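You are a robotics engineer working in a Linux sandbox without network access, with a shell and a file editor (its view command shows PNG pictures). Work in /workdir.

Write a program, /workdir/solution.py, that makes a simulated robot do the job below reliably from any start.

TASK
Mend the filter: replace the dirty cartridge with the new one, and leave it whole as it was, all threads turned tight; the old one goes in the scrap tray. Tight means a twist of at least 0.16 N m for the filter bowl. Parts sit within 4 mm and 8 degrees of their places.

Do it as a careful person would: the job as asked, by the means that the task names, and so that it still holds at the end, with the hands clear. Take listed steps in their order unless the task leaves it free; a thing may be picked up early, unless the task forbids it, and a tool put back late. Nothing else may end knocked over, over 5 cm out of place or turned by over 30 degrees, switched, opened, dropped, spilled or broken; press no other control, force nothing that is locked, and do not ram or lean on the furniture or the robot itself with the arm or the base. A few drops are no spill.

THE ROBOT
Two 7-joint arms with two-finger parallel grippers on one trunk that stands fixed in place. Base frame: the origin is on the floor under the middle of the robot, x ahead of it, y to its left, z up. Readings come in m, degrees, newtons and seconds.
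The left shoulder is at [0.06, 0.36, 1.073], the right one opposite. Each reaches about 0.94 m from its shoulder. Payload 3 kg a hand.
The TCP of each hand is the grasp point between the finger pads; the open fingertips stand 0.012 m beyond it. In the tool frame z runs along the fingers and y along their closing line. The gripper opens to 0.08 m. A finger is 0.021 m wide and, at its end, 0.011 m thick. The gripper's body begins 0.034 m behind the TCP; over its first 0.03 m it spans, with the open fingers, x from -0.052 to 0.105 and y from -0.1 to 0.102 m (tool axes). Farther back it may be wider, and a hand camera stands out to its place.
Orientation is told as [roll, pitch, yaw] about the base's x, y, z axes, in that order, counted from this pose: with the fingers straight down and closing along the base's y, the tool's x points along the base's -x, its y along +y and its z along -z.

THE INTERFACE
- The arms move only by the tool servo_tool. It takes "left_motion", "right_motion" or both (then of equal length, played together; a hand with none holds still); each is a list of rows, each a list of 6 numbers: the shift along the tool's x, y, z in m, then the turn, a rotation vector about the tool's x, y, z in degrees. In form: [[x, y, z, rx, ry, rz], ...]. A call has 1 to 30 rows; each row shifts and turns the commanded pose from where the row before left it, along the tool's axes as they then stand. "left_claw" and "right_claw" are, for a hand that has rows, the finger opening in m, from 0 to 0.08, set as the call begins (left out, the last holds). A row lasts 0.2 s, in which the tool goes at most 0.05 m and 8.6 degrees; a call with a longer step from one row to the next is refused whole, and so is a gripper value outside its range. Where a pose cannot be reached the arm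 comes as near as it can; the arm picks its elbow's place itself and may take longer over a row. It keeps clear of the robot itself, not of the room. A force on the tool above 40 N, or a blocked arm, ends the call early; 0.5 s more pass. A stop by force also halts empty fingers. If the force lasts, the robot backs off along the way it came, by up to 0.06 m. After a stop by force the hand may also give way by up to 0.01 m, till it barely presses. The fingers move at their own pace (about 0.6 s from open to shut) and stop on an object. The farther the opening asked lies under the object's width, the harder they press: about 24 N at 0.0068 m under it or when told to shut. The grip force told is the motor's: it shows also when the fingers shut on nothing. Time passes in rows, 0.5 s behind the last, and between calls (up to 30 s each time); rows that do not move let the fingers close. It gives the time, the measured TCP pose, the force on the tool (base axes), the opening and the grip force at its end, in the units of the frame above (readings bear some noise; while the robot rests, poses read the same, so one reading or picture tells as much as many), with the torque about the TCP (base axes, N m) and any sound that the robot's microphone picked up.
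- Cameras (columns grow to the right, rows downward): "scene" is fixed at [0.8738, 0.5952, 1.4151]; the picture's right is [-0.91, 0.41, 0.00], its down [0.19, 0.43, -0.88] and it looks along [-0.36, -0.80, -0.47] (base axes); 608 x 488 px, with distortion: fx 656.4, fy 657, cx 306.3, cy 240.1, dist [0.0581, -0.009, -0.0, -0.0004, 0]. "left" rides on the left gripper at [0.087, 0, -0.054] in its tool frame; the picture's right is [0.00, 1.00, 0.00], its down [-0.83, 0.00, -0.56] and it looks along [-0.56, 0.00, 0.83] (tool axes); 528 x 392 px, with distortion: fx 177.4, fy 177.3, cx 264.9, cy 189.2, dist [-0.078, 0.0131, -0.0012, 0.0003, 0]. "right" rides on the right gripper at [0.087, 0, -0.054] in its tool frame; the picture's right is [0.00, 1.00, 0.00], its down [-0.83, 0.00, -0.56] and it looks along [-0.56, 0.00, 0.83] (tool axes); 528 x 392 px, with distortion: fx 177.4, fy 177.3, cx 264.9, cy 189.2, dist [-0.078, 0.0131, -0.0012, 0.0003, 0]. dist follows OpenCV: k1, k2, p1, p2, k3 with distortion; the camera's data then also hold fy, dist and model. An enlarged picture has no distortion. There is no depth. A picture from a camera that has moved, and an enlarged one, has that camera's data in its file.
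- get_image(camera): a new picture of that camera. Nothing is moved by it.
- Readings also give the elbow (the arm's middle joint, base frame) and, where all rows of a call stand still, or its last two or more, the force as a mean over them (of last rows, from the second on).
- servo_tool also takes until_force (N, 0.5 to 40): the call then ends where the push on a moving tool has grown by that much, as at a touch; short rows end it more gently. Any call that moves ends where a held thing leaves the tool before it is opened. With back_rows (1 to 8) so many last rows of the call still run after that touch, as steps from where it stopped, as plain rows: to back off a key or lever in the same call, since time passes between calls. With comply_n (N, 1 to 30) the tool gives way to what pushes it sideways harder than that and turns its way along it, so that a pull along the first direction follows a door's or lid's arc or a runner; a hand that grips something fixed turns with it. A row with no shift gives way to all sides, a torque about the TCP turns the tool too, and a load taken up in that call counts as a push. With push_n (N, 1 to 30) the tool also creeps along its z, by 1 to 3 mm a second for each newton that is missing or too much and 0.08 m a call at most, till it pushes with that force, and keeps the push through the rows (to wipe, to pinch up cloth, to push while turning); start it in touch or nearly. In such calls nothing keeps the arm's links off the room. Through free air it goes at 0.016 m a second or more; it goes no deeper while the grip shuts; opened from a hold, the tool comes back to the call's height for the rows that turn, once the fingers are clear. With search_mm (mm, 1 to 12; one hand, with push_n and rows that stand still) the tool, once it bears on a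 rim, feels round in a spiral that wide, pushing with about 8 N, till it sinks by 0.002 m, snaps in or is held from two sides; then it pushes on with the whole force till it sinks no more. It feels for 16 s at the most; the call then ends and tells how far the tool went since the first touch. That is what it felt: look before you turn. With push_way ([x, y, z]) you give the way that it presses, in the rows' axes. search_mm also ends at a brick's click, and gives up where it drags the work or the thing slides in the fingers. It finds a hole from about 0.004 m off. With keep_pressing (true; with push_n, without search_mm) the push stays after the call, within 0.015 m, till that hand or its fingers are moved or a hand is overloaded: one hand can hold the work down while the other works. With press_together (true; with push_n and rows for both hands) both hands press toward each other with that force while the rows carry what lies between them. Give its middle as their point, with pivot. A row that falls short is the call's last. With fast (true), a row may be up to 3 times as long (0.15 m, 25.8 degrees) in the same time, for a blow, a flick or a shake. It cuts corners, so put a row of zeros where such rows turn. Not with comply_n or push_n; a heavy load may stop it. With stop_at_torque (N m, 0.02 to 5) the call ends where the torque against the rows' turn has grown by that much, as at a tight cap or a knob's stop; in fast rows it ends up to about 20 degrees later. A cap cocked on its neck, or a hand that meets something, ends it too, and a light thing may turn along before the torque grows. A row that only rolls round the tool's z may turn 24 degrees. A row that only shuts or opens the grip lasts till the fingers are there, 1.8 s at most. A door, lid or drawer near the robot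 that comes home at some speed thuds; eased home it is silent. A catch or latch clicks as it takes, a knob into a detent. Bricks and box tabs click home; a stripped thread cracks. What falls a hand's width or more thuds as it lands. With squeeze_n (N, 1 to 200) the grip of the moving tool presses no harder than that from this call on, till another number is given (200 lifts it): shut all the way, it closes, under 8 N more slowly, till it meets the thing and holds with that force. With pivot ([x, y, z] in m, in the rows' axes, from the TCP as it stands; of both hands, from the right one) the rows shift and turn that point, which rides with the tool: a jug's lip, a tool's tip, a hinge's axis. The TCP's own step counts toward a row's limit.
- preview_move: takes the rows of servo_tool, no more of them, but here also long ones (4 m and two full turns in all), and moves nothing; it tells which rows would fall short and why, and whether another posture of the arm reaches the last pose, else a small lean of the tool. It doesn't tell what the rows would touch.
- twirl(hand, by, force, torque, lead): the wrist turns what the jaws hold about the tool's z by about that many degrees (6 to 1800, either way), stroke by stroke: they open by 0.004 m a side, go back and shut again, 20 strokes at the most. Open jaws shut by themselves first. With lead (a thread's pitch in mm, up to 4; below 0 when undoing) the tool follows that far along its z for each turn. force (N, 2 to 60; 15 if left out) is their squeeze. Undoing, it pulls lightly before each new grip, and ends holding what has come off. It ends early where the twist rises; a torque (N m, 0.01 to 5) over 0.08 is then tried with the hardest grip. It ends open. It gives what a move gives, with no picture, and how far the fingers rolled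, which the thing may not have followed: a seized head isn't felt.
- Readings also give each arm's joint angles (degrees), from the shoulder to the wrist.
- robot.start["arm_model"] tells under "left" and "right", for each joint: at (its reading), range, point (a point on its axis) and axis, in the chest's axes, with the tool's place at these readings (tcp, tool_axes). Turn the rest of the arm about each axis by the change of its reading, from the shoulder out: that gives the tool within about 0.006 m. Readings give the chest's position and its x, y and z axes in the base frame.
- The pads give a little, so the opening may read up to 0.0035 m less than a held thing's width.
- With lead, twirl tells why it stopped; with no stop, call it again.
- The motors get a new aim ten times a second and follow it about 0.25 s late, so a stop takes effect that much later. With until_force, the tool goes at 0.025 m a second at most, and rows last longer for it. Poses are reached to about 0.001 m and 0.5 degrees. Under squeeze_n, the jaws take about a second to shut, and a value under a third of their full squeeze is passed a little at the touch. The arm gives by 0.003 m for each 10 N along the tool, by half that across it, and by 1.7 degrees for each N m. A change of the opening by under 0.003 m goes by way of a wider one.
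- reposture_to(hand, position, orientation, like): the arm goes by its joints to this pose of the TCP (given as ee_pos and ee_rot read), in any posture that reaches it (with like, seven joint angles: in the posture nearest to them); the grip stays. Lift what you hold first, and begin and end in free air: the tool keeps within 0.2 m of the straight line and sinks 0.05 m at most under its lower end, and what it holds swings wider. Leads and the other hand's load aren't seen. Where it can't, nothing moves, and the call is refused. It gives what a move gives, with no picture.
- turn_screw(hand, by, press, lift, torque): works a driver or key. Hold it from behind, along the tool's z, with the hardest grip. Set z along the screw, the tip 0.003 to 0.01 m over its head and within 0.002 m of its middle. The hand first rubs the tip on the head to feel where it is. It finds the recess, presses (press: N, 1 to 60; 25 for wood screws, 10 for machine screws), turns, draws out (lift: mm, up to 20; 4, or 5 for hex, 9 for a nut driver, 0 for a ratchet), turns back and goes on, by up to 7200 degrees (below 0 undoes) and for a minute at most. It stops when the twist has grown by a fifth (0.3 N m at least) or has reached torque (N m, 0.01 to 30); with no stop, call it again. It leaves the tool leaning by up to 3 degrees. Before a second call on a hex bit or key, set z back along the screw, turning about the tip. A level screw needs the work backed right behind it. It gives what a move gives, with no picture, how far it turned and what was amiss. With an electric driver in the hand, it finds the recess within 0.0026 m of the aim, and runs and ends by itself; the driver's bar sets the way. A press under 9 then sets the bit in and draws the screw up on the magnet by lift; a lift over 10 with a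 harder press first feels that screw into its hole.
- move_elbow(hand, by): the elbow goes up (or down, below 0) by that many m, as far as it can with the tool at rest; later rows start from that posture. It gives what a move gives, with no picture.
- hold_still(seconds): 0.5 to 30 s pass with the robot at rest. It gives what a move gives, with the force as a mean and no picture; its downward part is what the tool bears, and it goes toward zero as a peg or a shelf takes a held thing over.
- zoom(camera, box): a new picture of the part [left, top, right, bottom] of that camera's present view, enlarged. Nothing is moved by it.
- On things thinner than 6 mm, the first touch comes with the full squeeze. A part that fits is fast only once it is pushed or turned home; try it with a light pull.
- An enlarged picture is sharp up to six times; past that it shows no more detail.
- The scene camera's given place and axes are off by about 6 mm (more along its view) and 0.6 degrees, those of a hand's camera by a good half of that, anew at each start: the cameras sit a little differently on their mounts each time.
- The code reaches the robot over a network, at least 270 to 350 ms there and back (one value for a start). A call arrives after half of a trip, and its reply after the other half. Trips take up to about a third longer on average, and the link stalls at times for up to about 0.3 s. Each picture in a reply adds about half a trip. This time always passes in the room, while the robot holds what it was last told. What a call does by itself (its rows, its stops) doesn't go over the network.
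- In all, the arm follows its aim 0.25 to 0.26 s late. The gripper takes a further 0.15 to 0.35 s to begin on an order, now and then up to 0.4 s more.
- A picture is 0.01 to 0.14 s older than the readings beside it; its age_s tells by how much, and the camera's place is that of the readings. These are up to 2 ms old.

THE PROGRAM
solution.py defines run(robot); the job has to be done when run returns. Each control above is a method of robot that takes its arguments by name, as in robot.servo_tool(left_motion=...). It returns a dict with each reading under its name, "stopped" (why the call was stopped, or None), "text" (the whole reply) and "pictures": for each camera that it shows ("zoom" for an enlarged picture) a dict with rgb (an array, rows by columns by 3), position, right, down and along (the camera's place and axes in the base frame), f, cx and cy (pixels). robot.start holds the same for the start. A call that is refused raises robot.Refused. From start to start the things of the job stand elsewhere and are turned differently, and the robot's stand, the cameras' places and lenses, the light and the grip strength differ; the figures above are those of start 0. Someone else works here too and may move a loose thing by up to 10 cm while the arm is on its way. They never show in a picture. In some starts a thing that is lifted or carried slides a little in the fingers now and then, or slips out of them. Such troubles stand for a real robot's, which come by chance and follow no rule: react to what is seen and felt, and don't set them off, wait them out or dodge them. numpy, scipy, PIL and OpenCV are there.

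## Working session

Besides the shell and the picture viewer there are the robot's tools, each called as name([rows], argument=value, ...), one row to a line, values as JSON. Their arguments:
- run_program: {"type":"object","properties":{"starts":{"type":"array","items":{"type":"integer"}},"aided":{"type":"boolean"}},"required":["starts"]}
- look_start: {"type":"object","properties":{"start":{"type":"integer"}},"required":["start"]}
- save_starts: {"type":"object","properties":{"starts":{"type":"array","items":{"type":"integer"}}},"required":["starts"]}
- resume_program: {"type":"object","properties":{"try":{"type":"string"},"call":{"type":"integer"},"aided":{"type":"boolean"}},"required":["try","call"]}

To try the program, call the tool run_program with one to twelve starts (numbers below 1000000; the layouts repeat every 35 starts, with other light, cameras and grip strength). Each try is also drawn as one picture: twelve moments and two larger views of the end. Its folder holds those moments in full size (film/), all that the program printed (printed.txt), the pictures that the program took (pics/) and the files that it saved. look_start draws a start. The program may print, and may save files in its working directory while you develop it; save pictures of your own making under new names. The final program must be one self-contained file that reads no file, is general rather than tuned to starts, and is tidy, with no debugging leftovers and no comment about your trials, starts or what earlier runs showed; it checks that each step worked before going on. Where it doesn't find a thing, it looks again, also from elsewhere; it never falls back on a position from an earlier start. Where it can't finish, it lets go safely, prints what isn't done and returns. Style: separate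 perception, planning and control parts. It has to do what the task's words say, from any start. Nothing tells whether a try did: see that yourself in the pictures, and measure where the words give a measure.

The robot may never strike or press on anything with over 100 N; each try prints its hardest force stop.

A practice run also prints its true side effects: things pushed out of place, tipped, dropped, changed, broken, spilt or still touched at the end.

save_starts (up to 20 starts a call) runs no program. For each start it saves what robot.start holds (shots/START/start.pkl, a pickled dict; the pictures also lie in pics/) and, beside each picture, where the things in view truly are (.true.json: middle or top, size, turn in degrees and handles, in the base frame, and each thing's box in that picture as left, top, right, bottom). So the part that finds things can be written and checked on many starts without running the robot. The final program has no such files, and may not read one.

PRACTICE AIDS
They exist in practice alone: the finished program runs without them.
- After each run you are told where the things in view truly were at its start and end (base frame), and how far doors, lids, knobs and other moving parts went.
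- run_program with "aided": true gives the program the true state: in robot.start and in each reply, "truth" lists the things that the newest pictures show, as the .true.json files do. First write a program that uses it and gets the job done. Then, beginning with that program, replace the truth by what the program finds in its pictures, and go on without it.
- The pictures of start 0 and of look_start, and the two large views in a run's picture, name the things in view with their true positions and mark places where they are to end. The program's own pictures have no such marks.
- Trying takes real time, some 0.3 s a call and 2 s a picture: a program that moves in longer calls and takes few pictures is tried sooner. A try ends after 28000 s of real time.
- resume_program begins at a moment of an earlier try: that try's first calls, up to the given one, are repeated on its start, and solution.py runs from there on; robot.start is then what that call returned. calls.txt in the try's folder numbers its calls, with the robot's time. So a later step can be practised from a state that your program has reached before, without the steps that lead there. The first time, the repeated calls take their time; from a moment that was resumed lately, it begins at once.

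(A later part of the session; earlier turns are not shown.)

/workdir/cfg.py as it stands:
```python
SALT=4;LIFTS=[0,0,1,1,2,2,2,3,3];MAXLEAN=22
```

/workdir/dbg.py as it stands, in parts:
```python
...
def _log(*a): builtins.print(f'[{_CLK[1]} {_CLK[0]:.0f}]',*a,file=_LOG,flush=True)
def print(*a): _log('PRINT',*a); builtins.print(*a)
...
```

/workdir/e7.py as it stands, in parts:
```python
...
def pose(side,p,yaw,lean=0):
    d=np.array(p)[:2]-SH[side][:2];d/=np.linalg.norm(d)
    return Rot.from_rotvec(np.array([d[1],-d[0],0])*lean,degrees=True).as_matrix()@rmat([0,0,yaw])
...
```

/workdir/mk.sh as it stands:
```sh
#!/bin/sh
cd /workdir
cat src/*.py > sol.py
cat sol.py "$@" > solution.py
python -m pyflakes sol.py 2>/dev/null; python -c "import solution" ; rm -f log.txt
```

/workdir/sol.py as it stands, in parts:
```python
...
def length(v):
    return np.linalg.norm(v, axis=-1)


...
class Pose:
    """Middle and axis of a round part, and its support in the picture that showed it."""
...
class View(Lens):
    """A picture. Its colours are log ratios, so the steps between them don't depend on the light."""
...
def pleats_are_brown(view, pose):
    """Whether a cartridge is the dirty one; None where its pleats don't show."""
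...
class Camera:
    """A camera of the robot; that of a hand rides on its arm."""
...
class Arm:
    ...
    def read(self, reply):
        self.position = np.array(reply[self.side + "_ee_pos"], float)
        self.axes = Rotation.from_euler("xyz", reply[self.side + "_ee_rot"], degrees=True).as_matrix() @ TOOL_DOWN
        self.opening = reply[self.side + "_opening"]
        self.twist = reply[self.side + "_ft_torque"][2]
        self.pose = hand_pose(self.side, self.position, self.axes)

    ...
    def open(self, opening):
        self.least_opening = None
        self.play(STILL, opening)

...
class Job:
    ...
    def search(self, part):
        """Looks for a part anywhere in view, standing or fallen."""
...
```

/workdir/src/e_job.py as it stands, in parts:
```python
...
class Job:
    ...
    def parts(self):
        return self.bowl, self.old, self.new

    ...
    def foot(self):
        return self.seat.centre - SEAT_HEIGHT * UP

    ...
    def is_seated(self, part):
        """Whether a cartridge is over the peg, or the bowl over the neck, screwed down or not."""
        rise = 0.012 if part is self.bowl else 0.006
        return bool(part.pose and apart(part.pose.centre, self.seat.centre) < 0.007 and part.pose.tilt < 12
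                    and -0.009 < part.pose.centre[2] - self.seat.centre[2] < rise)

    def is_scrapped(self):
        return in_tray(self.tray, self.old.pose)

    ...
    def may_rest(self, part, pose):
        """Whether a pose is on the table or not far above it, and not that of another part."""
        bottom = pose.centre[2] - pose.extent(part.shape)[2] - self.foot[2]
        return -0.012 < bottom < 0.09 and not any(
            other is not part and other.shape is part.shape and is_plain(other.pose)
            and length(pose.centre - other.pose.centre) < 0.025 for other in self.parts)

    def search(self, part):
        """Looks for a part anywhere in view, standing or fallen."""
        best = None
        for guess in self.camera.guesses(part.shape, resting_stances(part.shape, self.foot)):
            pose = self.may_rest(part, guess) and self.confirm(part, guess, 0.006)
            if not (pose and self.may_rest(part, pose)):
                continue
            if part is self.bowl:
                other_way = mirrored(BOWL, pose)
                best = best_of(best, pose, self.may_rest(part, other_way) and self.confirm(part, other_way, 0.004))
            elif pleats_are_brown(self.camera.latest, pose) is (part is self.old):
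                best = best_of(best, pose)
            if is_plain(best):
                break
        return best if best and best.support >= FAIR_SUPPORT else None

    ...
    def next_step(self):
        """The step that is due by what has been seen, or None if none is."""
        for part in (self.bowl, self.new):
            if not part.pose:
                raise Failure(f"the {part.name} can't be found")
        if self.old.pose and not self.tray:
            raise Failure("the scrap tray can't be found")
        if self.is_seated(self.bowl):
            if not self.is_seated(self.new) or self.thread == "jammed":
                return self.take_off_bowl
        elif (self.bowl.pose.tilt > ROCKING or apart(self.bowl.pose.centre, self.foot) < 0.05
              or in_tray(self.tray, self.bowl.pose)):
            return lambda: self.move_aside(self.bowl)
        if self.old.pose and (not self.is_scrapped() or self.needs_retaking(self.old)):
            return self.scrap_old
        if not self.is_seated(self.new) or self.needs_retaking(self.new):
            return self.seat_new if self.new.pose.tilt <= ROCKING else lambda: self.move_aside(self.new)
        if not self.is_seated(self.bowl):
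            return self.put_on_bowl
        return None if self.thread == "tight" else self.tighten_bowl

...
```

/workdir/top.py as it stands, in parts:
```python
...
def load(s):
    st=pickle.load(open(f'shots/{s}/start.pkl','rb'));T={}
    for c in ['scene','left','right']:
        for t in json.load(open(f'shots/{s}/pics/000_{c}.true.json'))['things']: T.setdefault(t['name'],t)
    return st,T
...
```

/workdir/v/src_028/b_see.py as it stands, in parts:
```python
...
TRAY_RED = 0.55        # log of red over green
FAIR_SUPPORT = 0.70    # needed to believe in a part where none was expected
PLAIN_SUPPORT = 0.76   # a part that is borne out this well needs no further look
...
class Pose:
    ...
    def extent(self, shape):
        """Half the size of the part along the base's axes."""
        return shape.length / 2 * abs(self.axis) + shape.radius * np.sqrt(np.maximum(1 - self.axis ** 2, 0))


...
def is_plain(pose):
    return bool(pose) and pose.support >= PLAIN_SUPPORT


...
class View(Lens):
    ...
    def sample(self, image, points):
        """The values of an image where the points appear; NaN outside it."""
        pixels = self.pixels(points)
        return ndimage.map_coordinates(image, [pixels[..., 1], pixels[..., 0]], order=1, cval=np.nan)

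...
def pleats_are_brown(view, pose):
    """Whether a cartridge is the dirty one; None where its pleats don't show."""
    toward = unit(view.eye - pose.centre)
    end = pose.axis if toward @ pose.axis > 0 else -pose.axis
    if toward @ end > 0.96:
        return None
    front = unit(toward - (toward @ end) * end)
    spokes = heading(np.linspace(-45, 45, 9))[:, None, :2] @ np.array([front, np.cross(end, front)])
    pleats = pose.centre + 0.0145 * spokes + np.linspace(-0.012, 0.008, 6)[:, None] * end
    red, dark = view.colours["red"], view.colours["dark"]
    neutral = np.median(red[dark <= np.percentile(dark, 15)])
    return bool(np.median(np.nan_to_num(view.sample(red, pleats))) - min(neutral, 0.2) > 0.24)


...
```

View /workdir/runs/031_start117/film.png

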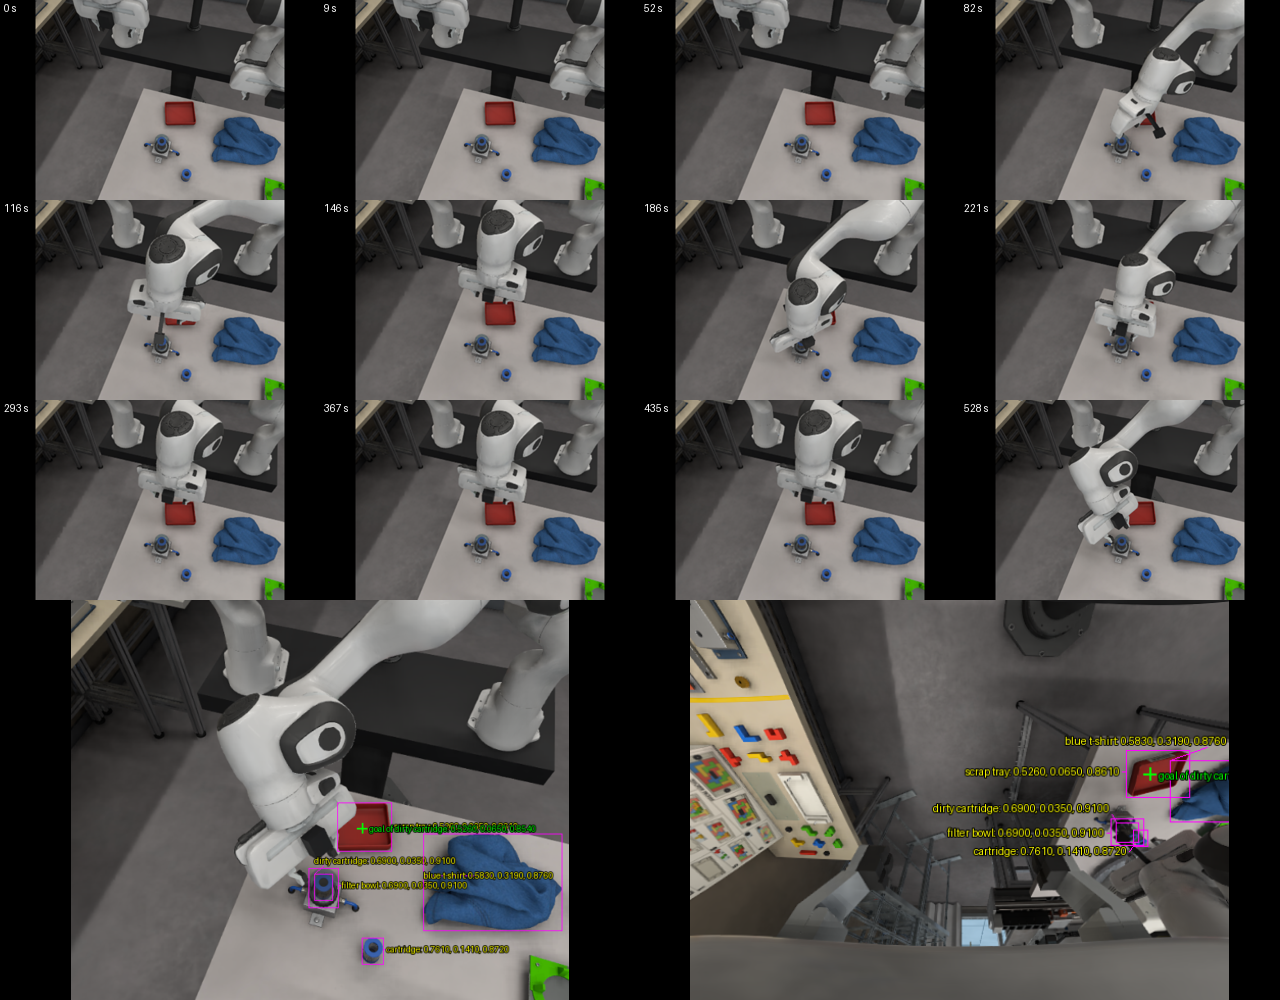

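```bash
cd /workdir && cat > t_pl.py <<'E'
import glob,re,numpy as np,collections
C=collections.Counter()
for f in sorted(glob.glob('runs/0[23][0-9]_*/log.txt')):
    L=open(f).read().split('\n')
    for i,l in enumerate(L):
        m=re.search(r'pleats_are_brown View P\(\[([^\]]*)\] tilt ([\d.]+) hd \S+ s ([\d.]+)\) -> (\w+)',l)
        if not m: continue
        t=re.search(r'filter\[([^\]]*)\]t(\d+)\S+ dirty \[([^\]]*)\]\S+ cartri\[([^\]]*)\]',L[i-1])
        if not t: continue
        p=np.array(m[1].split(),float);b,o,n=(np.array(t[k].split(),float) for k in (1,3,4))
        who='old' if np.linalg.norm(p-o)<25 else 'new' if np.linalg.norm(p-n)<25 else 'phantom'
        if np.linalg.norm(p-b)<25: who+='-in-bowl'
        C[who,m[4]]+=1
        if who=='phantom' or (who=='old' and m[4]=='False') or (who=='new' and m[4]=='True'): print(f,who,l[:120])
print(C)
E
python t_pl.py
```

```text
runs/028_start97/log.txt old [110 217]    pleats_are_brown View P([ 577.2 -156.3  869.6] tilt 89.5 hd 8 s 0.99) -> False  
runs/028_start97/log.txt old [111 217]    pleats_are_brown View P([ 577.2 -156.3  869.6] tilt 89.5 hd 8 s 1.00) -> False  
runs/028_start97/log.txt old [115 217]    pleats_are_brown View P([ 577.2 -156.3  869.4] tilt 89.6 hd 7 s 1.00) -> False  
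runs/028_start97/log.txt old [116 217]    pleats_are_brown View P([ 577.2 -156.2  869.4] tilt 89.6 hd 7 s 1.00) -> False  
Counter({('new', 'False'): 107, ('old', 'True'): 8, ('old', 'False'): 4, ('old-in-bowl', 'False'): 3, ('new', 'None'): 2, ('new-in-bowl', 'False'): 1, ('old-in-bowl', 'True'): 1})
```

```bash
cd /workdir && python - <<'E'
import pickle,cv2,numpy as np,sol as S
ims=[]
for run,calls in (('028_start97',None),('031_start117',(31,))):
    D=pickle.load(open(f'runs/{run}/fits.pkl','rb'))
    for d in D:
        if d['shape']=='CART' and d['result'] and d['reach'][0]==0.006 and d['reach'][2]==0.006 and ((calls and d['call'] in calls) or (not calls and d['call'] in (5,110,125,126))):
            v=S.View(d['pic'],d['eye']);p=S.Pose(*d['result'])
            red,dark=v.colours['red'],v.colours['dark']
            print(run,d['call'],S.pleats_are_brown(v,p),np.median(red[dark<=np.percentile(dark,15)]))
            ims.append(cv2.resize(np.ascontiguousarray(d['pic']['rgb'][...,::-1]),(320,260)))
cv2.imwrite('pics/m97.png',np.hstack(ims[:4]))
E
```

```text
028_start97 5 False -0.07613754
028_start97 110 False 0.8018756
028_start97 126 True -0.020287275
031_start117 31 False 0.07916856
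```

View /workdir/pics/m97.png

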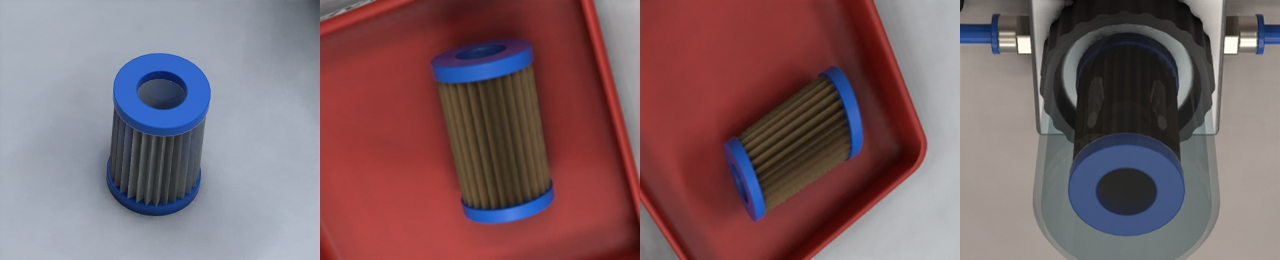

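```bash
cd /workdir && python - <<'E'
def sub(f,a,b,n=1):
    s=open(f).read(); assert s.count(a)==n,(f,a,s.count(a)); open(f,'w').write(s.replace(a,b))
sub('src/b_see.py','''    neutral = np.median(red[dark <= np.percentile(dark, 15)])
    return bool(np.median(np.nan_to_num(view.sample(red, pleats))) - min(neutral, 0.2) > 0.24)''',
'''    brightest = np.median(red[dark <= np.percentile(dark, 15)])
    cast = brightest if abs(brightest) < MOST_CAST else 0
    return bool(np.median(np.nan_to_num(view.sample(red, pleats))) - cast > 0.24)''')
sub('src/b_see.py','''FAIR_SUPPORT = 0.70 ''','''MOST_CAST = 0.3        # the same, for a white thing in coloured light
FAIR_SUPPORT = 0.70 ''')
J='src/e_job.py'
sub(J,'''        """Whether a pose is on the table or not far above it, and not that of another part."""
        bottom = pose.centre[2] - pose.extent(part.shape)[2] - self.foot[2]
        return -0.012 < bottom < 0.09 and not any(
            other is not part and other.shape is part.shape and is_plain(other.pose)
            and length(pose.centre - other.pose.centre) < 0.025 for other in self.parts)
''','''        """Whether a pose is on the table or not far above it, and for a cartridge, clear of the other parts."""
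        bottom = pose.centre[2] - pose.extent(part.shape)[2] - self.foot[2]
        others = [other for other in self.parts if part not in (other, self.bowl) and self.is_certain(other)]
        return -0.012 < bottom < 0.09 and all(
            length(pose.centre - other.pose.centre) > other.shape.radius + 0.01 for other in others)

    def which_cartridge(self, pose):
        """Tells the cartridge in the latest picture by its pleats, or by where the other one is."""
        brown = pleats_are_brown(self.camera.latest, pose)
        if brown or self.is_certain(self.new):
            return self.old
        return self.new if brown is False or self.is_certain(self.old) else None
''')
sub(J,'''            elif pleats_are_brown(self.camera.latest, pose) is (part is self.old):''','''            elif self.which_cartridge(pose) is part:''')
sub(J,'''    def is_scrapped(self):''','''    def is_certain(self, part):
        return is_plain(part.pose) or self.is_seated(part)

    def is_scrapped(self):''')
sub(J,'''            if not self.is_seated(self.new) or self.thread == "jammed":''','''            if self.is_seated(self.old) or not self.is_seated(self.new) or self.thread == "jammed":''')
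E
grep -n "TRAY_RED" src/b_see.py; sed -n '/def review/,/self.tray = tray/p' src/e_job.py
```

```text
41:TRAY_RED = 0.55        # log of red over green
290:    labels, count = ndimage.label(np.nan_to_num(red) > TRAY_RED)
    def review(self, parts, least_views=1):
        """Looks from on high until the tray and these parts are plainly seen, or no viewpoint is left."""
        expected, tray = {part: part.pose for part in parts}, None
        for part in parts:
            part.pose = None
        for views, view in enumerate(self.overviews(), 1):
            if not (tray and tray.whole):
                tray = find_tray(view, self.foot) or tray
            for part in parts:
                if expected[part] and not is_plain(part.pose):
                    part.pose = best_of(part.pose, self.confirm(part, expected[part], 0.014))
            for part in parts:
                if not is_plain(part.pose):
                    part.pose = best_of(part.pose, self.search(part))
            if views >= least_views and tray and all(is_plain(part.pose) for part in parts):
                break
        self.tray = tray
```

```bash
cd /workdir && sed -i 's/# the same, for a white thing in coloured light/# how red a white thing may look in coloured light/' src/b_see.py && for f in runs/02[4-9]_*/log.txt runs/03*/log.txt; do echo "$(grep -m1 '>> calibrate' $f | cut -d']' -f1) $(grep -c camera_shift $f) $(grep -m1 '>> take_off' $f | cut -d']' -f1) $(grep -m1 'match_near View FILT.*-> P' $f | sed 's/.*-> P.* s \([0-9.]*\)).*/\1/') $(dirname $f | cut -d/ -f2)"; done | sort -k2 -n | awk '{print}' | tail -12; echo; for f in runs/02[4-9]_*/log.txt runs/03*/log.txt; do grep -m1 'match_near View FILT.*-> P' $f | sed 's/.*-> P.* s \([0-9.]*\)).*/\1/'; done | sort -n | head -20 | tr '\n' ' ';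 echo;  for f in runs/02[4-9]_*/log.txt runs/03*/log.txt; do grep -c camera_shift $f; done | sort | uniq -c
```

```text
[7 15 5 [25 61 0.82 031_start122
[7 15 5 [25 61 0.90 031_start128
[7 16 5 [25 58 0.90 028_start100
[7 16 5 [25 60 0.90 028_start96
[7 16 5 [25 62 0.87 031_start123
[7 16 5 [25 62 0.93 031_start125
[7 16 5 [25 63 0.93 031_start124
[7 16 5 [25 64 0.86 031_start118
[7 16 5 [25 64 0.86 031_start126
[7 16 5 [25 64 0.92 031_start121
[7 17 5 [25 61 0.84 028_start97
[15 60 5  0.83 031_start117

0.81 0.82 0.82 0.82 0.83 0.83 0.83 0.84 0.84 0.85 0.85 0.85 0.86 0.86 0.86 0.86 0.86 0.86 0.86 0.86 
      1 0
     65 5
```

```bash
cd /workdir && for s in 123 119 128 124; do echo "== $s"; sed -n '/DROP/,$p' runs/031_start$s/log.txt | grep "PRINT\|>> \|DROP\|choose\|-> True  H" | grep -v "pull_free\|screw" | sed '/seat_new/q;/tighten/q' | sed 's/  */ /g' | cut -c1-190; done
```

```text
== 123
[112 224] DROP new cartridge H([ 680.4 -131. 967.2] yaw 135 lean [15.8 -7.3]) 0.34986712556489996
[114 228] PRINT Setback: dropped on purpose.
[114 228] >> make_safe filter[706 56 880]t0y-99 dirty [611 -46 876]t0y-90 cartri[ 696 -113 865]t90y-46
[117 231] >> review [bowl,dirty cartridge,new cartridge] filter[706 56 880]t0y-99 dirty [611 -46 876]t0y-90 cartri[ 696 -113 865]t90y-46
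[128 236] >> move_aside new cartridge filter[706 56 880]t0y-99 dirty [611 -46 876]t0y-90 cartri[ 696 -113 865]t90y-46
[129 236] choose [..706] -> O(5.2 H([ 685.4 -122.6 868.8] yaw 44 lean [ 15.3 -15.8]) 0.049) 
[136 276] feel [H([ 677.1 -131. 900.8] yaw 44 lean [ 15.3 -15.8]),H([ 686.5 -121.9 868.4] yaw 44 lean [ 15.3 -15.8])] -> True H([ 683.2 -125.2 880.3] yaw 44 lean [ 15.5 -15.3]) op 0.0489
[136 276] PRINT Setback: the hand met something on its way down.
[136 276] >> make_safe filter[706 56 880]t0y-99 dirty [613 -45 876]t0y-89 cartri[ 696 -113 865]t90y-46
[139 279] >> review [bowl,dirty cartridge,new cartridge] filter[706 56 880]t0y-99 dirty [611 -44 876]t0y-89 cartri[ 696 -113 865]t90y-46
[144 282] >> move_aside new cartridge filter[706 56 880]t0y-99 dirty [611 -44 876]t0y-89 cartri[ 696 -113 865]t90y-46
[145 282] choose [..706] -> O(11.6 H([ 701.8 -107.1 872.6] yaw 44 lean [ 15.3 -15.8]) 0.049) 
[150 305] feel [H([ 693.2 -114.7 904.5] yaw 44 lean [ 15.3 -15.8]),H([ 702.6 -105.6 872.1] yaw 44 lean [ 15.3 -15.8])] -> True H([ 697.5 -110.1 886.7] yaw 44 lean [ 15.3 -15.8]) op 0.0488
[150 305] PRINT Setback: the hand met something on its way down.
[150 305] >> make_safe filter[706 56 880]t0y-99 dirty [611 -43 876]t0y-89 cartri[ 696 -113 865]t90y-46
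[153 308] >> review [bowl,dirty cartridge,new cartridge] filter[706 56 880]t0y-99 dirty [611 -43 876]t0y-89 cartri[ 696 -113 865]t90y-46
[158 310] >> move_aside new cartridge filter[706 56 880]t0y-99 dirty [611 -43 876]t0y-89 cartri[ 696 -113 865]t90y-46
[159 310] choose [..706] -> O(5.2 H([ 685.6 -123.3 868.9] yaw 44 lean [ 15.3 -15.8]) 0.049) 
[170 343] >> put_aside filter[706 56 880]t0y-99 dirty [610 -41 876]t0y-89 cartri[ 696 -113 946]t90y-45
[171 343] choose [..2160] -> O(16.0 H([645.1 66.3 890.6] yaw 149 lean [-24.2 -40. ]) 0.049) 
[176 360] feel [H([645.4 67.6 879.2] yaw 149 lean [-23.9 -40.1])] 4 0.0030 -> True H([644.6 68. 889.4] yaw 149 lean [-24. -40.1]) op 0.0297
[180 363] >> seat_new filter[706 56 880]t0y-99 dirty [610 -41 876]t0y-89 cartri[634 75 872]t180y130
== 119
[145 273] DROP bowl H([754.8 36.6 995.9] yaw 0 lean [-10.2 -12.9]) 0.0
[147 276] PRINT Setback: dropped on purpose.
[147 276] >> make_safe filter[795 5 876]t92y-130 dirty [510 45 876]t0y-105 cartri[641 -16 910]t0y-53
[150 280] >> review [bowl,dirty cartridge,new cartridge] filter[795 5 876]t92y-130 dirty [510 45 876]t0y-105 cartri[641 -16 910]t0y-53
[184 374] >> move_aside bowl filter[795 5 876]t92y-130 dirty [510 45 876]t0y-105 cartri[641 -16 910]t0y-53
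[185 374] choose [..424] -> O(22.4 H([798.7 1.7 880.5] yaw -41 lean [ 2.6 -20.2]) 0.070) 
[198 428] >> put_aside filter[795 7 979]t92y-130 dirty [510 45 876]t0y-105 cartri[641 -16 910]t0y-53
[199 428] choose [..1800] -> O(34.3 H([698.6 105.4 880.2] yaw -116 lean [-14.3 6.9]) 0.070) 
[202 441] feel [H([699.1 105. 868.6] yaw -116 lean [-14.2 6.7])] 4 0.0030 -> True H([698.2 105.3 880.8] yaw -116 lean [-14.2 6.7]) op 0.049
[206 445] >> move_aside bowl filter[706 106 876]t92y153 dirty [510 45 876]t0y-105 cartri[641 -16 910]t0y-53
[207 445] choose [..752] -> O(4.8 H([702.4 97.8 883.1] yaw -116 lean [ 28.7 -14.2]) 0.070) 
[219 468] >> put_aside filter[705 105 977]t92y153 dirty [510 45 876]t0y-105 cartri[641 -16 910]t0y-53
[220 468] choose [..2160] -> O(4.4 H([703.3 103.7 898.6] yaw -71 lean [-36.2 -12.1]) 0.070) 
[225 481] feel [H([704.7 105. 887.4] yaw -71 lean [-35.9 -12.4])] 4 0.0030 -> True H([704.4 103.1 898.1] yaw -71 lean [-36. -12.3]) op 0.0476
[229 484] >> review [bowl] filter[701 114 880]t0y-146 dirty [510 45 876]t0y-105 cartri[641 -16 910]t0y-53
[232 490] >> put_on_bowl filter[701 114 880]t0y-146 dirty [510 45 876]t0y-105 cartri[641 -16 910]t0y-53
[233 490] choose [..1114] -> O(0.0 H([701.4 113.8 884.7] yaw -0 lean [0. 0.]) 0.070) 
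[247 514] choose [..18] -> O(0.0 H([640.2 -15.1 915.5] yaw -0 lean [-0.4 -0.7]) 0.070) 
[269 550] feel [H([639.6 -15.6 903.6] yaw -1 lean [-0.2 -0.8])] 5 0.0020 -> True H([640.1 -15.3 920.5] yaw -1 lean [-0.1 -0.8]) op 0.0494
[275 555] >> tighten_bowl filter[640 -15 914]t0y-146 dirty [510 45 876]t0y-105 cartri[641 -16 910]t0y-53
== 128
[59 142] DROP bowl H([728.4 82.6 996.8] yaw 17 lean [ 12.8 -13.8]) 0.7203280281089295
[61 146] PRINT Setback: dropped on purpose.
[61 146] >> make_safe filter[737 88 880]t0y-71 dirty [690 -15 910]t0y-90 cartri[647 129 872]t0y-32
[64 149] >> review [bowl,dirty cartridge,new cartridge] filter[737 88 880]t0y-71 dirty [690 -15 910]t0y-90 cartri[647 129 872]t0y-32
[72 151] >> scrap_old filter[737 88 880]t0y-71 dirty [690 -15 910]t0y-90 cartri[647 129 872]t0y-32
[73 151] choose [..1962] -> O(0.0 H([691.2 -16.8 914.2] yaw 0 lean [0. 0.]) 0.049) 
[88 181] choose [..54] -> O(0.0 H([561.5 -19.3 881. ] yaw 0 lean [ 0.6 -0.4]) 0.049) 
[92 191] feel [H([560.6 -20.2 868.9] yaw 0 lean [ 0.7 -0.6])] 4 0.0030 -> True H([561.5 -19.2 881.2] yaw 0 lean [ 0.6 -0.6]) op 0.0302
[96 194] >> seat_new filter[737 88 880]t0y-71 dirty [561 -19 876]t0y-90 cartri[647 129 872]t0y-32
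== 124
[107 220] DROP new cartridge H([695. 6.6 971.8] yaw 15 lean [ 1.1 -19.6]) 0.7923954903525476
[109 224] PRINT Setback: dropped on purpose.
[109 224] >> make_safe filter[633 106 880]t0y-40 dirty [542 20 876]t0y-91 cartri[799 73 865]t90y-59
[112 227] >> review [bowl,dirty cartridge,new cartridge] filter[633 106 880]t0y-40 dirty [542 20 876]t0y-91 cartri[799 73 865]t90y-59
[133 293] >> move_aside new cartridge filter[633 106 880]t0y-40 dirty [542 20 876]t0y-91 cartri[799 73 865]t90y-59
[134 293] choose [..1313] -> O(4.8 H([792.6 66.9 871.2] yaw -149 lean [ 16.4 -27.5]) 0.049) 
[146 346] >> put_aside filter[633 106 880]t0y-40 dirty [542 20 876]t0y-91 cartri[799 72 947]t90y-59
[147 346] choose [..2160] -> O(6.2 H([739.1 119.8 887.2] yaw -104 lean [-34.8 9. ]) 0.049) 
[152 360] feel [H([739.8 120.5 874.9] yaw -104 lean [-34.7 8.8])] 4 0.0030 -> True H([739.4 120. 887.1] yaw -104 lean [-34.6 8.8]) op 0.0297
[156 363] >> review [new cartridge] filter[633 106 880]t0y-40 dirty [542 20 876]t0y-91 cartri[741 128 872]t0y22
[159 371] >> seat_new filter[633 106 880]t0y-40 dirty [542 20 876]t0y-91 cartri[741 128 872]t0y22
```

```bash
cd /workdir && cat > flaky.py <<'E'

# ---------------- practice harness: perception dropouts
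_FL={}
_ji4=Job.__init__
def _ji5(s,r):
    _ji4(s,r);st=r.start
    _FL['rng']=rng=np.random.default_rng([int(abs(st['left_ee_pos'][0])*1e4),int(abs(st['right_ee_pos'][1])*1e4),int(st['pictures']['scene']['rgb'][:9,:9].sum()),FSALT])
    _FL['blind']=rng.random()<BLIND;_log('FLAKY blind',_FL['blind'])
Job.__init__=_ji5
_mn2=match_near
def match_near(view,shape,expected,reach):
    r=_mn2(view,shape,expected,reach)
    if r and _FL['rng'].random()<DROPOUT: _log('FLAKY dropped that fit');return None
    return r
_gs=Camera.guesses
def _guesses(s,shape,sets): return iter(()) if _FL['blind'] and not s.arm else _gs(s,shape,sets)
Camera.guesses=_guesses
E
echo 'FSALT=1;BLIND=0.5;DROPOUT=0.15' > cfg.py; ./mk.sh dbg.py cfg.py flaky.py
```

```text
(no output)
```

run_program(starts=[117,129,130,131,132,133,134,135,136,137,138,139], aided=true)

```text
start 117: the program ran to its end; ended at 422 s after 210 calls; force stops 0; side effects: none; picture: runs/032_start117/film.png
truly, at the start (base frame, m): cartridge middle [0.761, 0.141, 0.872], turned -180.0 degrees; filter bowl middle [0.69, 0.035, 0.91], turned -90.0 degrees; dirty cartridge middle [0.69, 0.035, 0.91], turned -90.0 degrees; scrap top [0.526, 0.065, 0.854], turned -73.0 degrees; blue t-shirt middle [0.583, 0.319, 0.876]; scrap tray middle [0.526, 0.065, 0.861], turned -73.0 degrees; cup pallet middle [0.8, 0.495, 0.875], turned -90.0 degrees
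truly, at the end (base frame, m): cartridge middle [0.691, 0.035, 0.91], turned -180.0 degrees; filter bowl middle [0.69, 0.035, 0.91], turned -22.0 degrees; dirty cartridge middle [0.526, 0.065, 0.876], turned -104.0 degrees; scrap top [0.527, 0.065, 0.854], turned -73.0 degrees; scrap tray middle [0.527, 0.065, 0.861], turned -73.0 degrees; blue t-shirt middle [0.583, 0.319, 0.876]
The filter is mended.

start 129: the program ran to its end; ended at 564 s after 250 calls; force stops 0; side effects: none; picture: runs/032_start129/film.png
truly, at the start (base frame, m): cartridge middle [0.652, 0.045, 0.872], turned -138.0 degrees; filter bowl middle [0.69, -0.065, 0.91], turned -90.0 degrees; dirty cartridge middle [0.69, -0.065, 0.91], turned -90.0 degrees; scrap top [0.526, -0.128, 0.854], turned -95.0 degrees; blue t-shirt middle [0.582, 0.219, 0.876]; scrap tray middle [0.526, -0.128, 0.861], turned -95.0 degrees
truly, at the end (base frame, m): cartridge middle [0.69, -0.064, 0.91], turned -139.0 degrees; filter bowl middle [0.69, -0.065, 0.91], turned -50.0 degrees; dirty cartridge middle [0.523, -0.129, 0.876], turned -89.0 degrees; scrap top [0.526, -0.128, 0.854], turned -95.0 degrees; scrap tray middle [0.526, -0.128, 0.861], turned -95.0 degrees; blue t-shirt middle [0.582, 0.219, 0.876]
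Setback: the dirty cartridge doesn't show where it was.
Setback: the dirty cartridge doesn't show where it was.
Setback: the bowl doesn't show where it was.
The filter is mended.

start 130: the program ran to its end; ended at 521 s after 233 calls; force stops 0; side effects: none; picture: runs/032_start130/film.png
truly, at the start (base frame, m): cartridge middle [0.602, 0.145, 0.872], turned 153.0 degrees; filter bowl middle [0.74, -0.015, 0.91], turned -90.0 degrees; dirty cartridge middle [0.74, -0.015, 0.91], turned -90.0 degrees; scrap top [0.641, -0.026, 0.856], turned 87.0 degrees; blue t-shirt middle [0.632, 0.269, 0.876]; scrap tray middle [0.641, -0.026, 0.863], turned 87.0 degrees
truly, at the end (base frame, m): cartridge middle [0.739, -0.016, 0.91], turned 166.0 degrees; filter bowl middle [0.74, -0.015, 0.91], turned -120.0 degrees; dirty cartridge middle [0.638, -0.025, 0.878], turned -91.0 degrees; scrap top [0.641, -0.026, 0.856], turned 87.0 degrees; scrap tray middle [0.641, -0.026, 0.863], turned 87.0 degrees; blue t-shirt middle [0.632, 0.269, 0.876]
The filter is mended.

start 131: the program ran to its end; ended at 638 s after 284 calls; force stops 0; side effects: none; picture: runs/032_start131/film.png
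truly, at the start (base frame, m): cartridge middle [0.826, -0.075, 0.872], turned 176.0 degrees; filter bowl middle [0.74, -0.015, 0.91], turned -90.0 degrees; dirty cartridge middle [0.74, -0.015, 0.91], turned -90.0 degrees; scrap top [0.618, 0.087, 0.854], turned -155.0 degrees; blue t-shirt middle [0.632, 0.269, 0.876]; scrap tray middle [0.618, 0.087, 0.861], turned -155.0 degrees
truly, at the end (base frame, m): cartridge middle [0.741, -0.015, 0.91], turned 177.0 degrees; filter bowl middle [0.74, -0.015, 0.91], turned -72.0 degrees; dirty cartridge middle [0.615, 0.084, 0.876], turned -121.0 degrees; scrap top [0.618, 0.087, 0.854], turned -155.0 degrees; scrap tray middle [0.618, 0.087, 0.861], turned -155.0 degrees; blue t-shirt middle [0.632, 0.269, 0.876]
Setback: the bowl doesn't show where it was.
Setback: the bowl doesn't show where it was.
The filter is mended.

start 132: the program ran to its end; ended at 520 s after 230 calls; force stops 0; side effects: none; picture: runs/032_start132/film.png
truly, at the start (base frame, m): cartridge middle [0.54, -0.002, 0.872], turned -133.0 degrees; filter bowl middle [0.69, -0.115, 0.91], turned -90.0 degrees; dirty cartridge middle [0.69, -0.115, 0.91], turned -90.0 degrees; scrap top [0.591, -0.173, 0.854], turned -73.0 degrees; blue t-shirt middle [0.582, 0.169, 0.876]; scrap tray middle [0.591, -0.173, 0.861], turned -73.0 degrees; cup pallet middle [0.8, 0.345, 0.875], turned -90.0 degrees
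truly, at the end (base frame, m): cartridge middle [0.69, -0.114, 0.91], turned -133.0 degrees; filter bowl middle [0.69, -0.115, 0.91], turned -78.0 degrees; dirty cartridge middle [0.589, -0.175, 0.876], turned -90.0 degrees; scrap top [0.591, -0.173, 0.854], turned -73.0 degrees; scrap tray middle [0.591, -0.173, 0.861], turned -73.0 degrees; blue t-shirt middle [0.582, 0.169, 0.876]
The filter is mended.

start 133: the program ran to its end; ended at 404 s after 209 calls; force stops 0; side effects: none; picture: runs/032_start133/film.png
truly, at the start (base frame, m): cartridge middle [0.712, 0.019, 0.872], turned 13.0 degrees; filter bowl middle [0.69, 0.085, 0.91], turned -90.0 degrees; dirty cartridge middle [0.69, 0.085, 0.91], turned -90.0 degrees; scrap top [0.521, 0.046, 0.854], turned -77.0 degrees; scrap tray middle [0.521, 0.046, 0.861], turned -77.0 degrees; blue t-shirt middle [0.583, 0.369, 0.876]
truly, at the end (base frame, m): cartridge middle [0.69, 0.085, 0.91], turned 13.0 degrees; filter bowl middle [0.69, 0.085, 0.91], turned -20.0 degrees; dirty cartridge middle [0.518, 0.045, 0.876], turned -105.0 degrees; scrap top [0.521, 0.046, 0.854], turned -77.0 degrees; scrap tray middle [0.521, 0.046, 0.861], turned -77.0 degrees; blue t-shirt middle [0.583, 0.369, 0.876]
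The filter is mended.

start 134: the program ran to its end; ended at 511 s after 223 calls; force stops 0; side effects: none; picture: runs/032_start134/film.png
truly, at the start (base frame, m): cartridge middle [0.688, -0.151, 0.872], turned 94.0 degrees; filter bowl middle [0.79, -0.065, 0.91], turned -90.0 degrees; dirty cartridge middle [0.79, -0.065, 0.91], turned -90.0 degrees; scrap top [0.646, -0.055, 0.854], turned -85.0 degrees; blue t-shirt middle [0.682, 0.219, 0.876]; scrap tray middle [0.646, -0.055, 0.861], turned -85.0 degrees; cup pallet middle [0.9, 0.395, 0.875], turned -90.0 degrees
truly, at the end (base frame, m): cartridge middle [0.79, -0.065, 0.91], turned 94.0 degrees; filter bowl middle [0.79, -0.065, 0.91], turned -123.0 degrees; dirty cartridge middle [0.646, -0.055, 0.876], turned -120.0 degrees; scrap top [0.646, -0.055, 0.854], turned -85.0 degrees; scrap tray middle [0.646, -0.055, 0.861], turned -85.0 degrees; blue t-shirt middle [0.682, 0.219, 0.876]
The filter is mended.

start 135: the program ran to its end; ended at 478 s after 225 calls; force stops 0; side effects: none; picture: runs/032_start135/film.png
truly, at the start (base frame, m): cartridge middle [0.76, 0.2, 0.872], turned 111.0 degrees; filter bowl middle [0.74, 0.035, 0.91], turned -90.0 degrees; dirty cartridge middle [0.74, 0.035, 0.91], turned -90.0 degrees; scrap top [0.613, 0.041, 0.854], turned -13.0 degrees; blue t-shirt middle [0.633, 0.319, 0.876]; scrap tray middle [0.613, 0.041, 0.861], turned -13.0 degrees
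truly, at the end (base frame, m): cartridge middle [0.74, 0.035, 0.91], turned 110.0 degrees; filter bowl middle [0.74, 0.035, 0.91], turned -12.0 degrees; dirty cartridge middle [0.612, 0.04, 0.876], turned -90.0 degrees; scrap top [0.613, 0.041, 0.854], turned -13.0 degrees; scrap tray middle [0.613, 0.041, 0.861], turned -13.0 degrees; blue t-shirt middle [0.633, 0.319, 0.876]
The filter is mended.

start 136: the program ran to its end; ended at 444 s after 221 calls; force stops 0; side effects: none; picture: runs/032_start136/film.png
truly, at the start (base frame, m): cartridge middle [0.667, -0.034, 0.872], turned 107.0 degrees; filter bowl middle [0.79, -0.115, 0.91], turned -90.0 degrees; dirty cartridge middle [0.79, -0.115, 0.91], turned -90.0 degrees; scrap top [0.653, -0.163, 0.854], turned -90.0 degrees; blue t-shirt middle [0.682, 0.169, 0.876]; scrap tray middle [0.653, -0.163, 0.861], turned -90.0 degrees
truly, at the end (base frame, m): cartridge middle [0.79, -0.114, 0.91], turned 105.0 degrees; filter bowl middle [0.79, -0.115, 0.91], turned -142.0 degrees; dirty cartridge middle [0.652, -0.164, 0.876], turned -120.0 degrees; scrap top [0.653, -0.163, 0.854], turned -90.0 degrees; scrap tray middle [0.653, -0.163, 0.861], turned -90.0 degrees; blue t-shirt middle [0.682, 0.169, 0.876]
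The filter is mended.

start 137: the program ran to its end; ended at 439 s after 220 calls; force stops 0; side effects: none; picture: runs/032_start137/film.png
truly, at the start (base frame, m): cartridge middle [0.687, 0.002, 0.872], turned 70.0 degrees; filter bowl middle [0.79, -0.115, 0.91], turned -90.0 degrees; dirty cartridge middle [0.79, -0.115, 0.91], turned -90.0 degrees; scrap top [0.677, -0.178, 0.854], turned -85.0 degrees; blue t-shirt middle [0.682, 0.169, 0.876]; scrap tray middle [0.677, -0.178, 0.861], turned -85.0 degrees
truly, at the end (base frame, m): cartridge middle [0.791, -0.115, 0.91], turned 71.0 degrees; filter bowl middle [0.79, -0.115, 0.91], turned -111.0 degrees; dirty cartridge middle [0.676, -0.173, 0.876], turned -60.0 degrees; scrap top [0.677, -0.178, 0.854], turned -85.0 degrees; scrap tray middle [0.677, -0.178, 0.861], turned -85.0 degrees; blue t-shirt middle [0.682, 0.169, 0.876]
The filter is mended.

start 138: the program ran to its end; ended at 520 s after 245 calls; force stops 0; side effects: none; picture: runs/032_start138/film.png
truly, at the start (base frame, m): cartridge middle [0.768, -0.156, 0.872], turned -144.0 degrees; filter bowl middle [0.79, -0.065, 0.91], turned -90.0 degrees; dirty cartridge middle [0.79, -0.065, 0.91], turned -90.0 degrees; scrap top [0.645, -0.037, 0.854], turned -164.0 degrees; blue t-shirt middle [0.682, 0.219, 0.876]; scrap tray middle [0.645, -0.037, 0.861], turned -164.0 degrees; cup pallet middle [0.9, 0.395, 0.875], turned -90.0 degrees
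truly, at the end (base frame, m): cartridge middle [0.79, -0.065, 0.91], turned -139.0 degrees; filter bowl middle [0.79, -0.065, 0.91], turned -112.0 degrees; dirty cartridge middle [0.643, -0.037, 0.876], turned -30.0 degrees; scrap top [0.645, -0.037, 0.854], turned -164.0 degrees; scrap tray middle [0.645, -0.037, 0.861], turned -164.0 degrees; blue t-shirt middle [0.682, 0.219, 0.876]
Setback: the dirty cartridge doesn't show where it was.
Setback: the new cartridge doesn't show where it was.
The filter is mended.

start 139: the program ran to its end; ended at 493 s after 223 calls; force stops 0; side effects: none; picture: runs/032_start139/film.png
truly, at the start (base frame, m): cartridge middle [0.521, 0.083, 0.872], turned 142.0 degrees; filter bowl middle [0.64, -0.065, 0.91], turned -90.0 degrees; dirty cartridge middle [0.64, -0.065, 0.91], turned -90.0 degrees; scrap top [0.496, -0.09, 0.854], turned 178.0 degrees; blue t-shirt middle [0.532, 0.219, 0.876]; scrap tray middle [0.496, -0.09, 0.861], turned 178.0 degrees
truly, at the end (base frame, m): cartridge middle [0.641, -0.064, 0.91], turned 142.0 degrees; filter bowl middle [0.64, -0.065, 0.91], turned -97.0 degrees; dirty cartridge middle [0.494, -0.088, 0.876], turned -45.0 degrees; scrap top [0.496, -0.09, 0.854], turned 178.0 degrees; scrap tray middle [0.496, -0.09, 0.861], turned 178.0 degrees; blue t-shirt middle [0.532, 0.219, 0.876]
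Setback: the bowl doesn't show where it was.
The filter is mended.
```

```bash
cd /workdir; for d in runs/032_*; do echo "$d $(grep -m1 'FLAKY blind' $d/log.txt) drops $(grep -c 'FLAKY dropped' $d/log.txt) $(grep -m1 '>> calibrate' $d/log.txt | cut -d']' -f1) takeoffs $(grep -c '>> take_off' $d/log.txt)"; done; head -22 runs/032_start117/log.txt | sed 's/match_near View//; s/  */ /g' | cut -c1-170; grep ">> \|PRINT\|FLAKY" runs/032_start131/log.txt | cut -c1-140
```

```text
runs/032_start117 [0 0] FLAKY blind False drops 4 [7 15 takeoffs 1
runs/032_start129 [0 0] FLAKY blind True drops 11 [21 55 takeoffs 1
runs/032_start130 [0 0] FLAKY blind True drops 7 [14 34 takeoffs 1
runs/032_start131 [0 0] FLAKY blind True drops 11 [41 136 takeoffs 1
runs/032_start132 [0 0] FLAKY blind True drops 3 [22 57 takeoffs 1
runs/032_start133 [0 0] FLAKY blind False drops 5 [7 16 takeoffs 1
runs/032_start134 [0 0] FLAKY blind True drops 7 [22 87 takeoffs 1
runs/032_start135 [0 0] FLAKY blind False drops 9 [7 15 takeoffs 1
runs/032_start136 [0 0] FLAKY blind True drops 7 [13 31 takeoffs 1
runs/032_start137 [0 0] FLAKY blind False drops 6 [7 17 takeoffs 1
runs/032_start138 [0 0] FLAKY blind False drops 7 [7 15 takeoffs 1
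runs/032_start139 [0 0] FLAKY blind False drops 7 [7 15 takeoffs 1
[0 0] FLAKY blind False
[3 0] FILT P([678. 24. 873.] tilt 0.0 hd 0 s 0.71) [0.006 0.006 0.006] -> P([689.1 27.3 904.9] tilt 0.4 hd 102 s 0.83) filter[690 35 910]t0y-90 dirty [690 35 910]t0y-90 c
[5 0] CART P([761.1 132.3 866.9] tilt 0.0 hd 0 s 0.88) [0.006 0.006 0.006] -> P([760.3 133.7 865.7] tilt 0.6 hd 95 s 1.00) filter[690 35 910]t0y-90 dirty [690 35 910]t0y-
[5 0] pleats_are_brown View P([760.3 133.7 865.7] tilt 0.6 hd 95 s 1.00) -> None 
[5 0] search new cartridge -> P([760.3 133.7 865.7] tilt 0.6 hd 95 s 1.00) 
[7 15] >> calibrate filter[690 35 910]t0y-90 dirty [690 35 910]t0y-90 cartri[761 141 872]t0y-180
[10 20] FILT P([689.1 27.3 904.9] tilt 0.0 hd 0 s 0.83) [0.022 0.022 0.022] -> P([687.1 31.8 911.6] tilt 0.3 hd -93 s 0.81) filter[690 35 910]t0y-90 dirty [690 35 910]t0y
[10 20] camera_shift [[ 0. -0. 0.],[0.6871 0.0318 0.9116],0.0000]
[12 26] FILT P([687.1 31.8 911.6] tilt 0.0 hd 0 s 0.00) [0.014 0.014 0.014] -> P([685.9 35.6 909.7] tilt 0.4 hd -56 s 0.87) filter[690 35 910]t0y-90 dirty [690 35 910]t0y
[12 26] camera_shift [[-0.0042 0.0015 0.0011],[0.6903 0.035 0.9107],0.0000]
[14 32] FILT P([690.3 35. 910.7] tilt 0.0 hd 0 s 0.00) [0.014 0.014 0.014] -> P([688.1 38.3 912.2] tilt 0.4 hd -148 s 0.84) filter[690 35 910]t0y-90 dirty [690 35 910]t0y
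[14 32] FLAKY dropped that fit
[16 39] FILT P([690.3 35. 910.7] tilt 0.0 hd 0 s 0.00) [0.014 0.014 0.014] -> P([689.9 39.1 910.7] tilt 0.1 hd 173 s 0.84) filter[690 35 910]t0y-90 dirty [690 35 910]t0y-
[16 39] FLAKY dropped that fit
[18 45] FILT P([690.3 35. 910.7] tilt 0.0 hd 0 s 0.00) [0.014 0.014 0.014] -> P([693.2 37.3 911.8] tilt 0.3 hd 50 s 0.88) filter[690 35 910]t0y-90 dirty [690 35 910]t0y-9
[18 45] camera_shift [[-0.0038 0.0014 0.0015],[0.6901 0.0349 0.9103],0.0001]
[20 50] FILT P([690.1 34.9 910.3] tilt 0.0 hd 0 s 0.00) [0.014 0.014 0.014] -> P([690.8 38.7 911.9] tilt 0.1 hd 136 s 0.88) filter[690 35 910]t0y-90 dirty [690 35 910]t0y
[20 50] FLAKY dropped that fit
[22 55] FILT P([690.1 34.9 910.3] tilt 0.0 hd 0 s 0.00) [0.014 0.014 0.014] -> P([685.7 36.9 910.9] tilt 0.3 hd -101 s 0.79) filter[690 35 910]t0y-90 dirty [690 35 910]t0
[22 55] camera_shift [[-0.0038 0.0016 0.0018],[0.69 0.0348 0.91 ],0.0005]
[24 60] FILT P([690. 34.8 910. ] tilt 0.0 hd 0 s 0.00) [0.014 0.014 0.014] -> P([685.6 33.3 911.2] tilt 0.2 hd -95 s 0.85) filter[690 35 910]t0y-90 dirty [690 35 910]t0y-
[24 60] camera_shift [[-0.004 0.0015 0.0006],[0.6897 0.0349 0.9111],0.0005]
[0 0] FLAKY blind True
[9 10] FLAKY dropped that fit
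[35 52] FLAKY dropped that fit
[41 136] >> calibrate  filter[740 -15 910]t0y-90 dirty [740 -15 910]t0y-90 cartri[826 -75 872]t0y176
[44 146] FLAKY dropped that fit
[54 170] >> review [new cartridge] filter[740 -15 910]t0y-90 dirty [740 -15 910]t0y-90 cartri[826 -75 872]t0y176
[78 263] >> take_off_bowl  filter[740 -15 910]t0y-90 dirty [740 -15 910]t0y-90 cartri[826 -75 872]t0y176
[115 345] >> put_aside  filter[739 -14 984]t1y-70 dirty [740 -15 910]t0y-90 cartri[826 -75 872]t0y176
[123 359] >> scrap_old  filter[640 -22 880]t0y-85 dirty [740 -15 910]t0y-90 cartri[826 -75 872]t0y176
[144 392] FLAKY dropped that fit
[144 392] >> review [dirty cartridge] filter[640 -22 880]t0y-85 dirty [615  84 876]t0y-121 cartri[826 -75 872]t0y176
[147 399] >> seat_new  filter[640 -22 880]t0y-85 dirty [615  84 876]t0y-121 cartri[826 -75 872]t0y176
[174 445] FLAKY dropped that fit
[174 445] >> review [new cartridge] filter[640 -22 880]t0y-85 dirty [615  84 876]t0y-121 cartri[741 -15 910]t0y177
[177 450] >> put_on_bowl  filter[640 -22 880]t0y-85 dirty [615  84 876]t0y-121 cartri[741 -15 910]t0y177
[180 455] PRINT Setback: the bowl doesn't show where it was.
[180 455] >> make_safe  filter[583 -45 880]t0y-80 dirty [615  84 876]t0y-121 cartri[741 -15 910]t0y177
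[181 457] >> review [bowl,dirty cartridge,new cartridge] filter[583 -45 880]t0y-80 dirty [615  84 876]t0y-121 cartri[741 -15 910]t0y177
[185 458] FLAKY dropped that fit
[191 458] >> put_on_bowl  filter[583 -45 880]t0y-80 dirty [615  84 876]t0y-121 cartri[741 -15 910]t0y177
[194 472] FLAKY dropped that fit
[194 472] PRINT Setback: the bowl doesn't show where it was.
[194 472] >> make_safe  filter[583 -45 880]t0y-80 dirty [615  84 876]t0y-121 cartri[741 -15 910]t0y177
[195 475] >> review [bowl,dirty cartridge,new cartridge] filter[583 -45 880]t0y-80 dirty [615  84 876]t0y-121 cartri[741 -15 910]t0y177
[202 477] >> put_on_bowl  filter[583 -45 880]t0y-80 dirty [615  84 876]t0y-121 cartri[741 -15 910]t0y177
[208 496] FLAKY dropped that fit
[221 515] FLAKY dropped that fit
[227 523] FLAKY dropped that fit
[234 532] >> tighten_bowl  filter[740 -15 914]t0y-80 dirty [615  84 876]t0y-121 cartri[741 -15 910]t0y177
[276 627] >> review [bowl,dirty cartridge,new cartridge] filter[740 -15 910]t0y-72 dirty [615  84 876]t0y-121 cartri[741 -15 910]t0y177
[279 630] FLAKY dropped that fit
[284 630] PRINT The filter is mended.
```

```bash
cd /workdir && mkdir -p v/src_032 && cp src/*.py v/src_032/ && ./mk.sh dbg.py
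```

```text
(no output)
```

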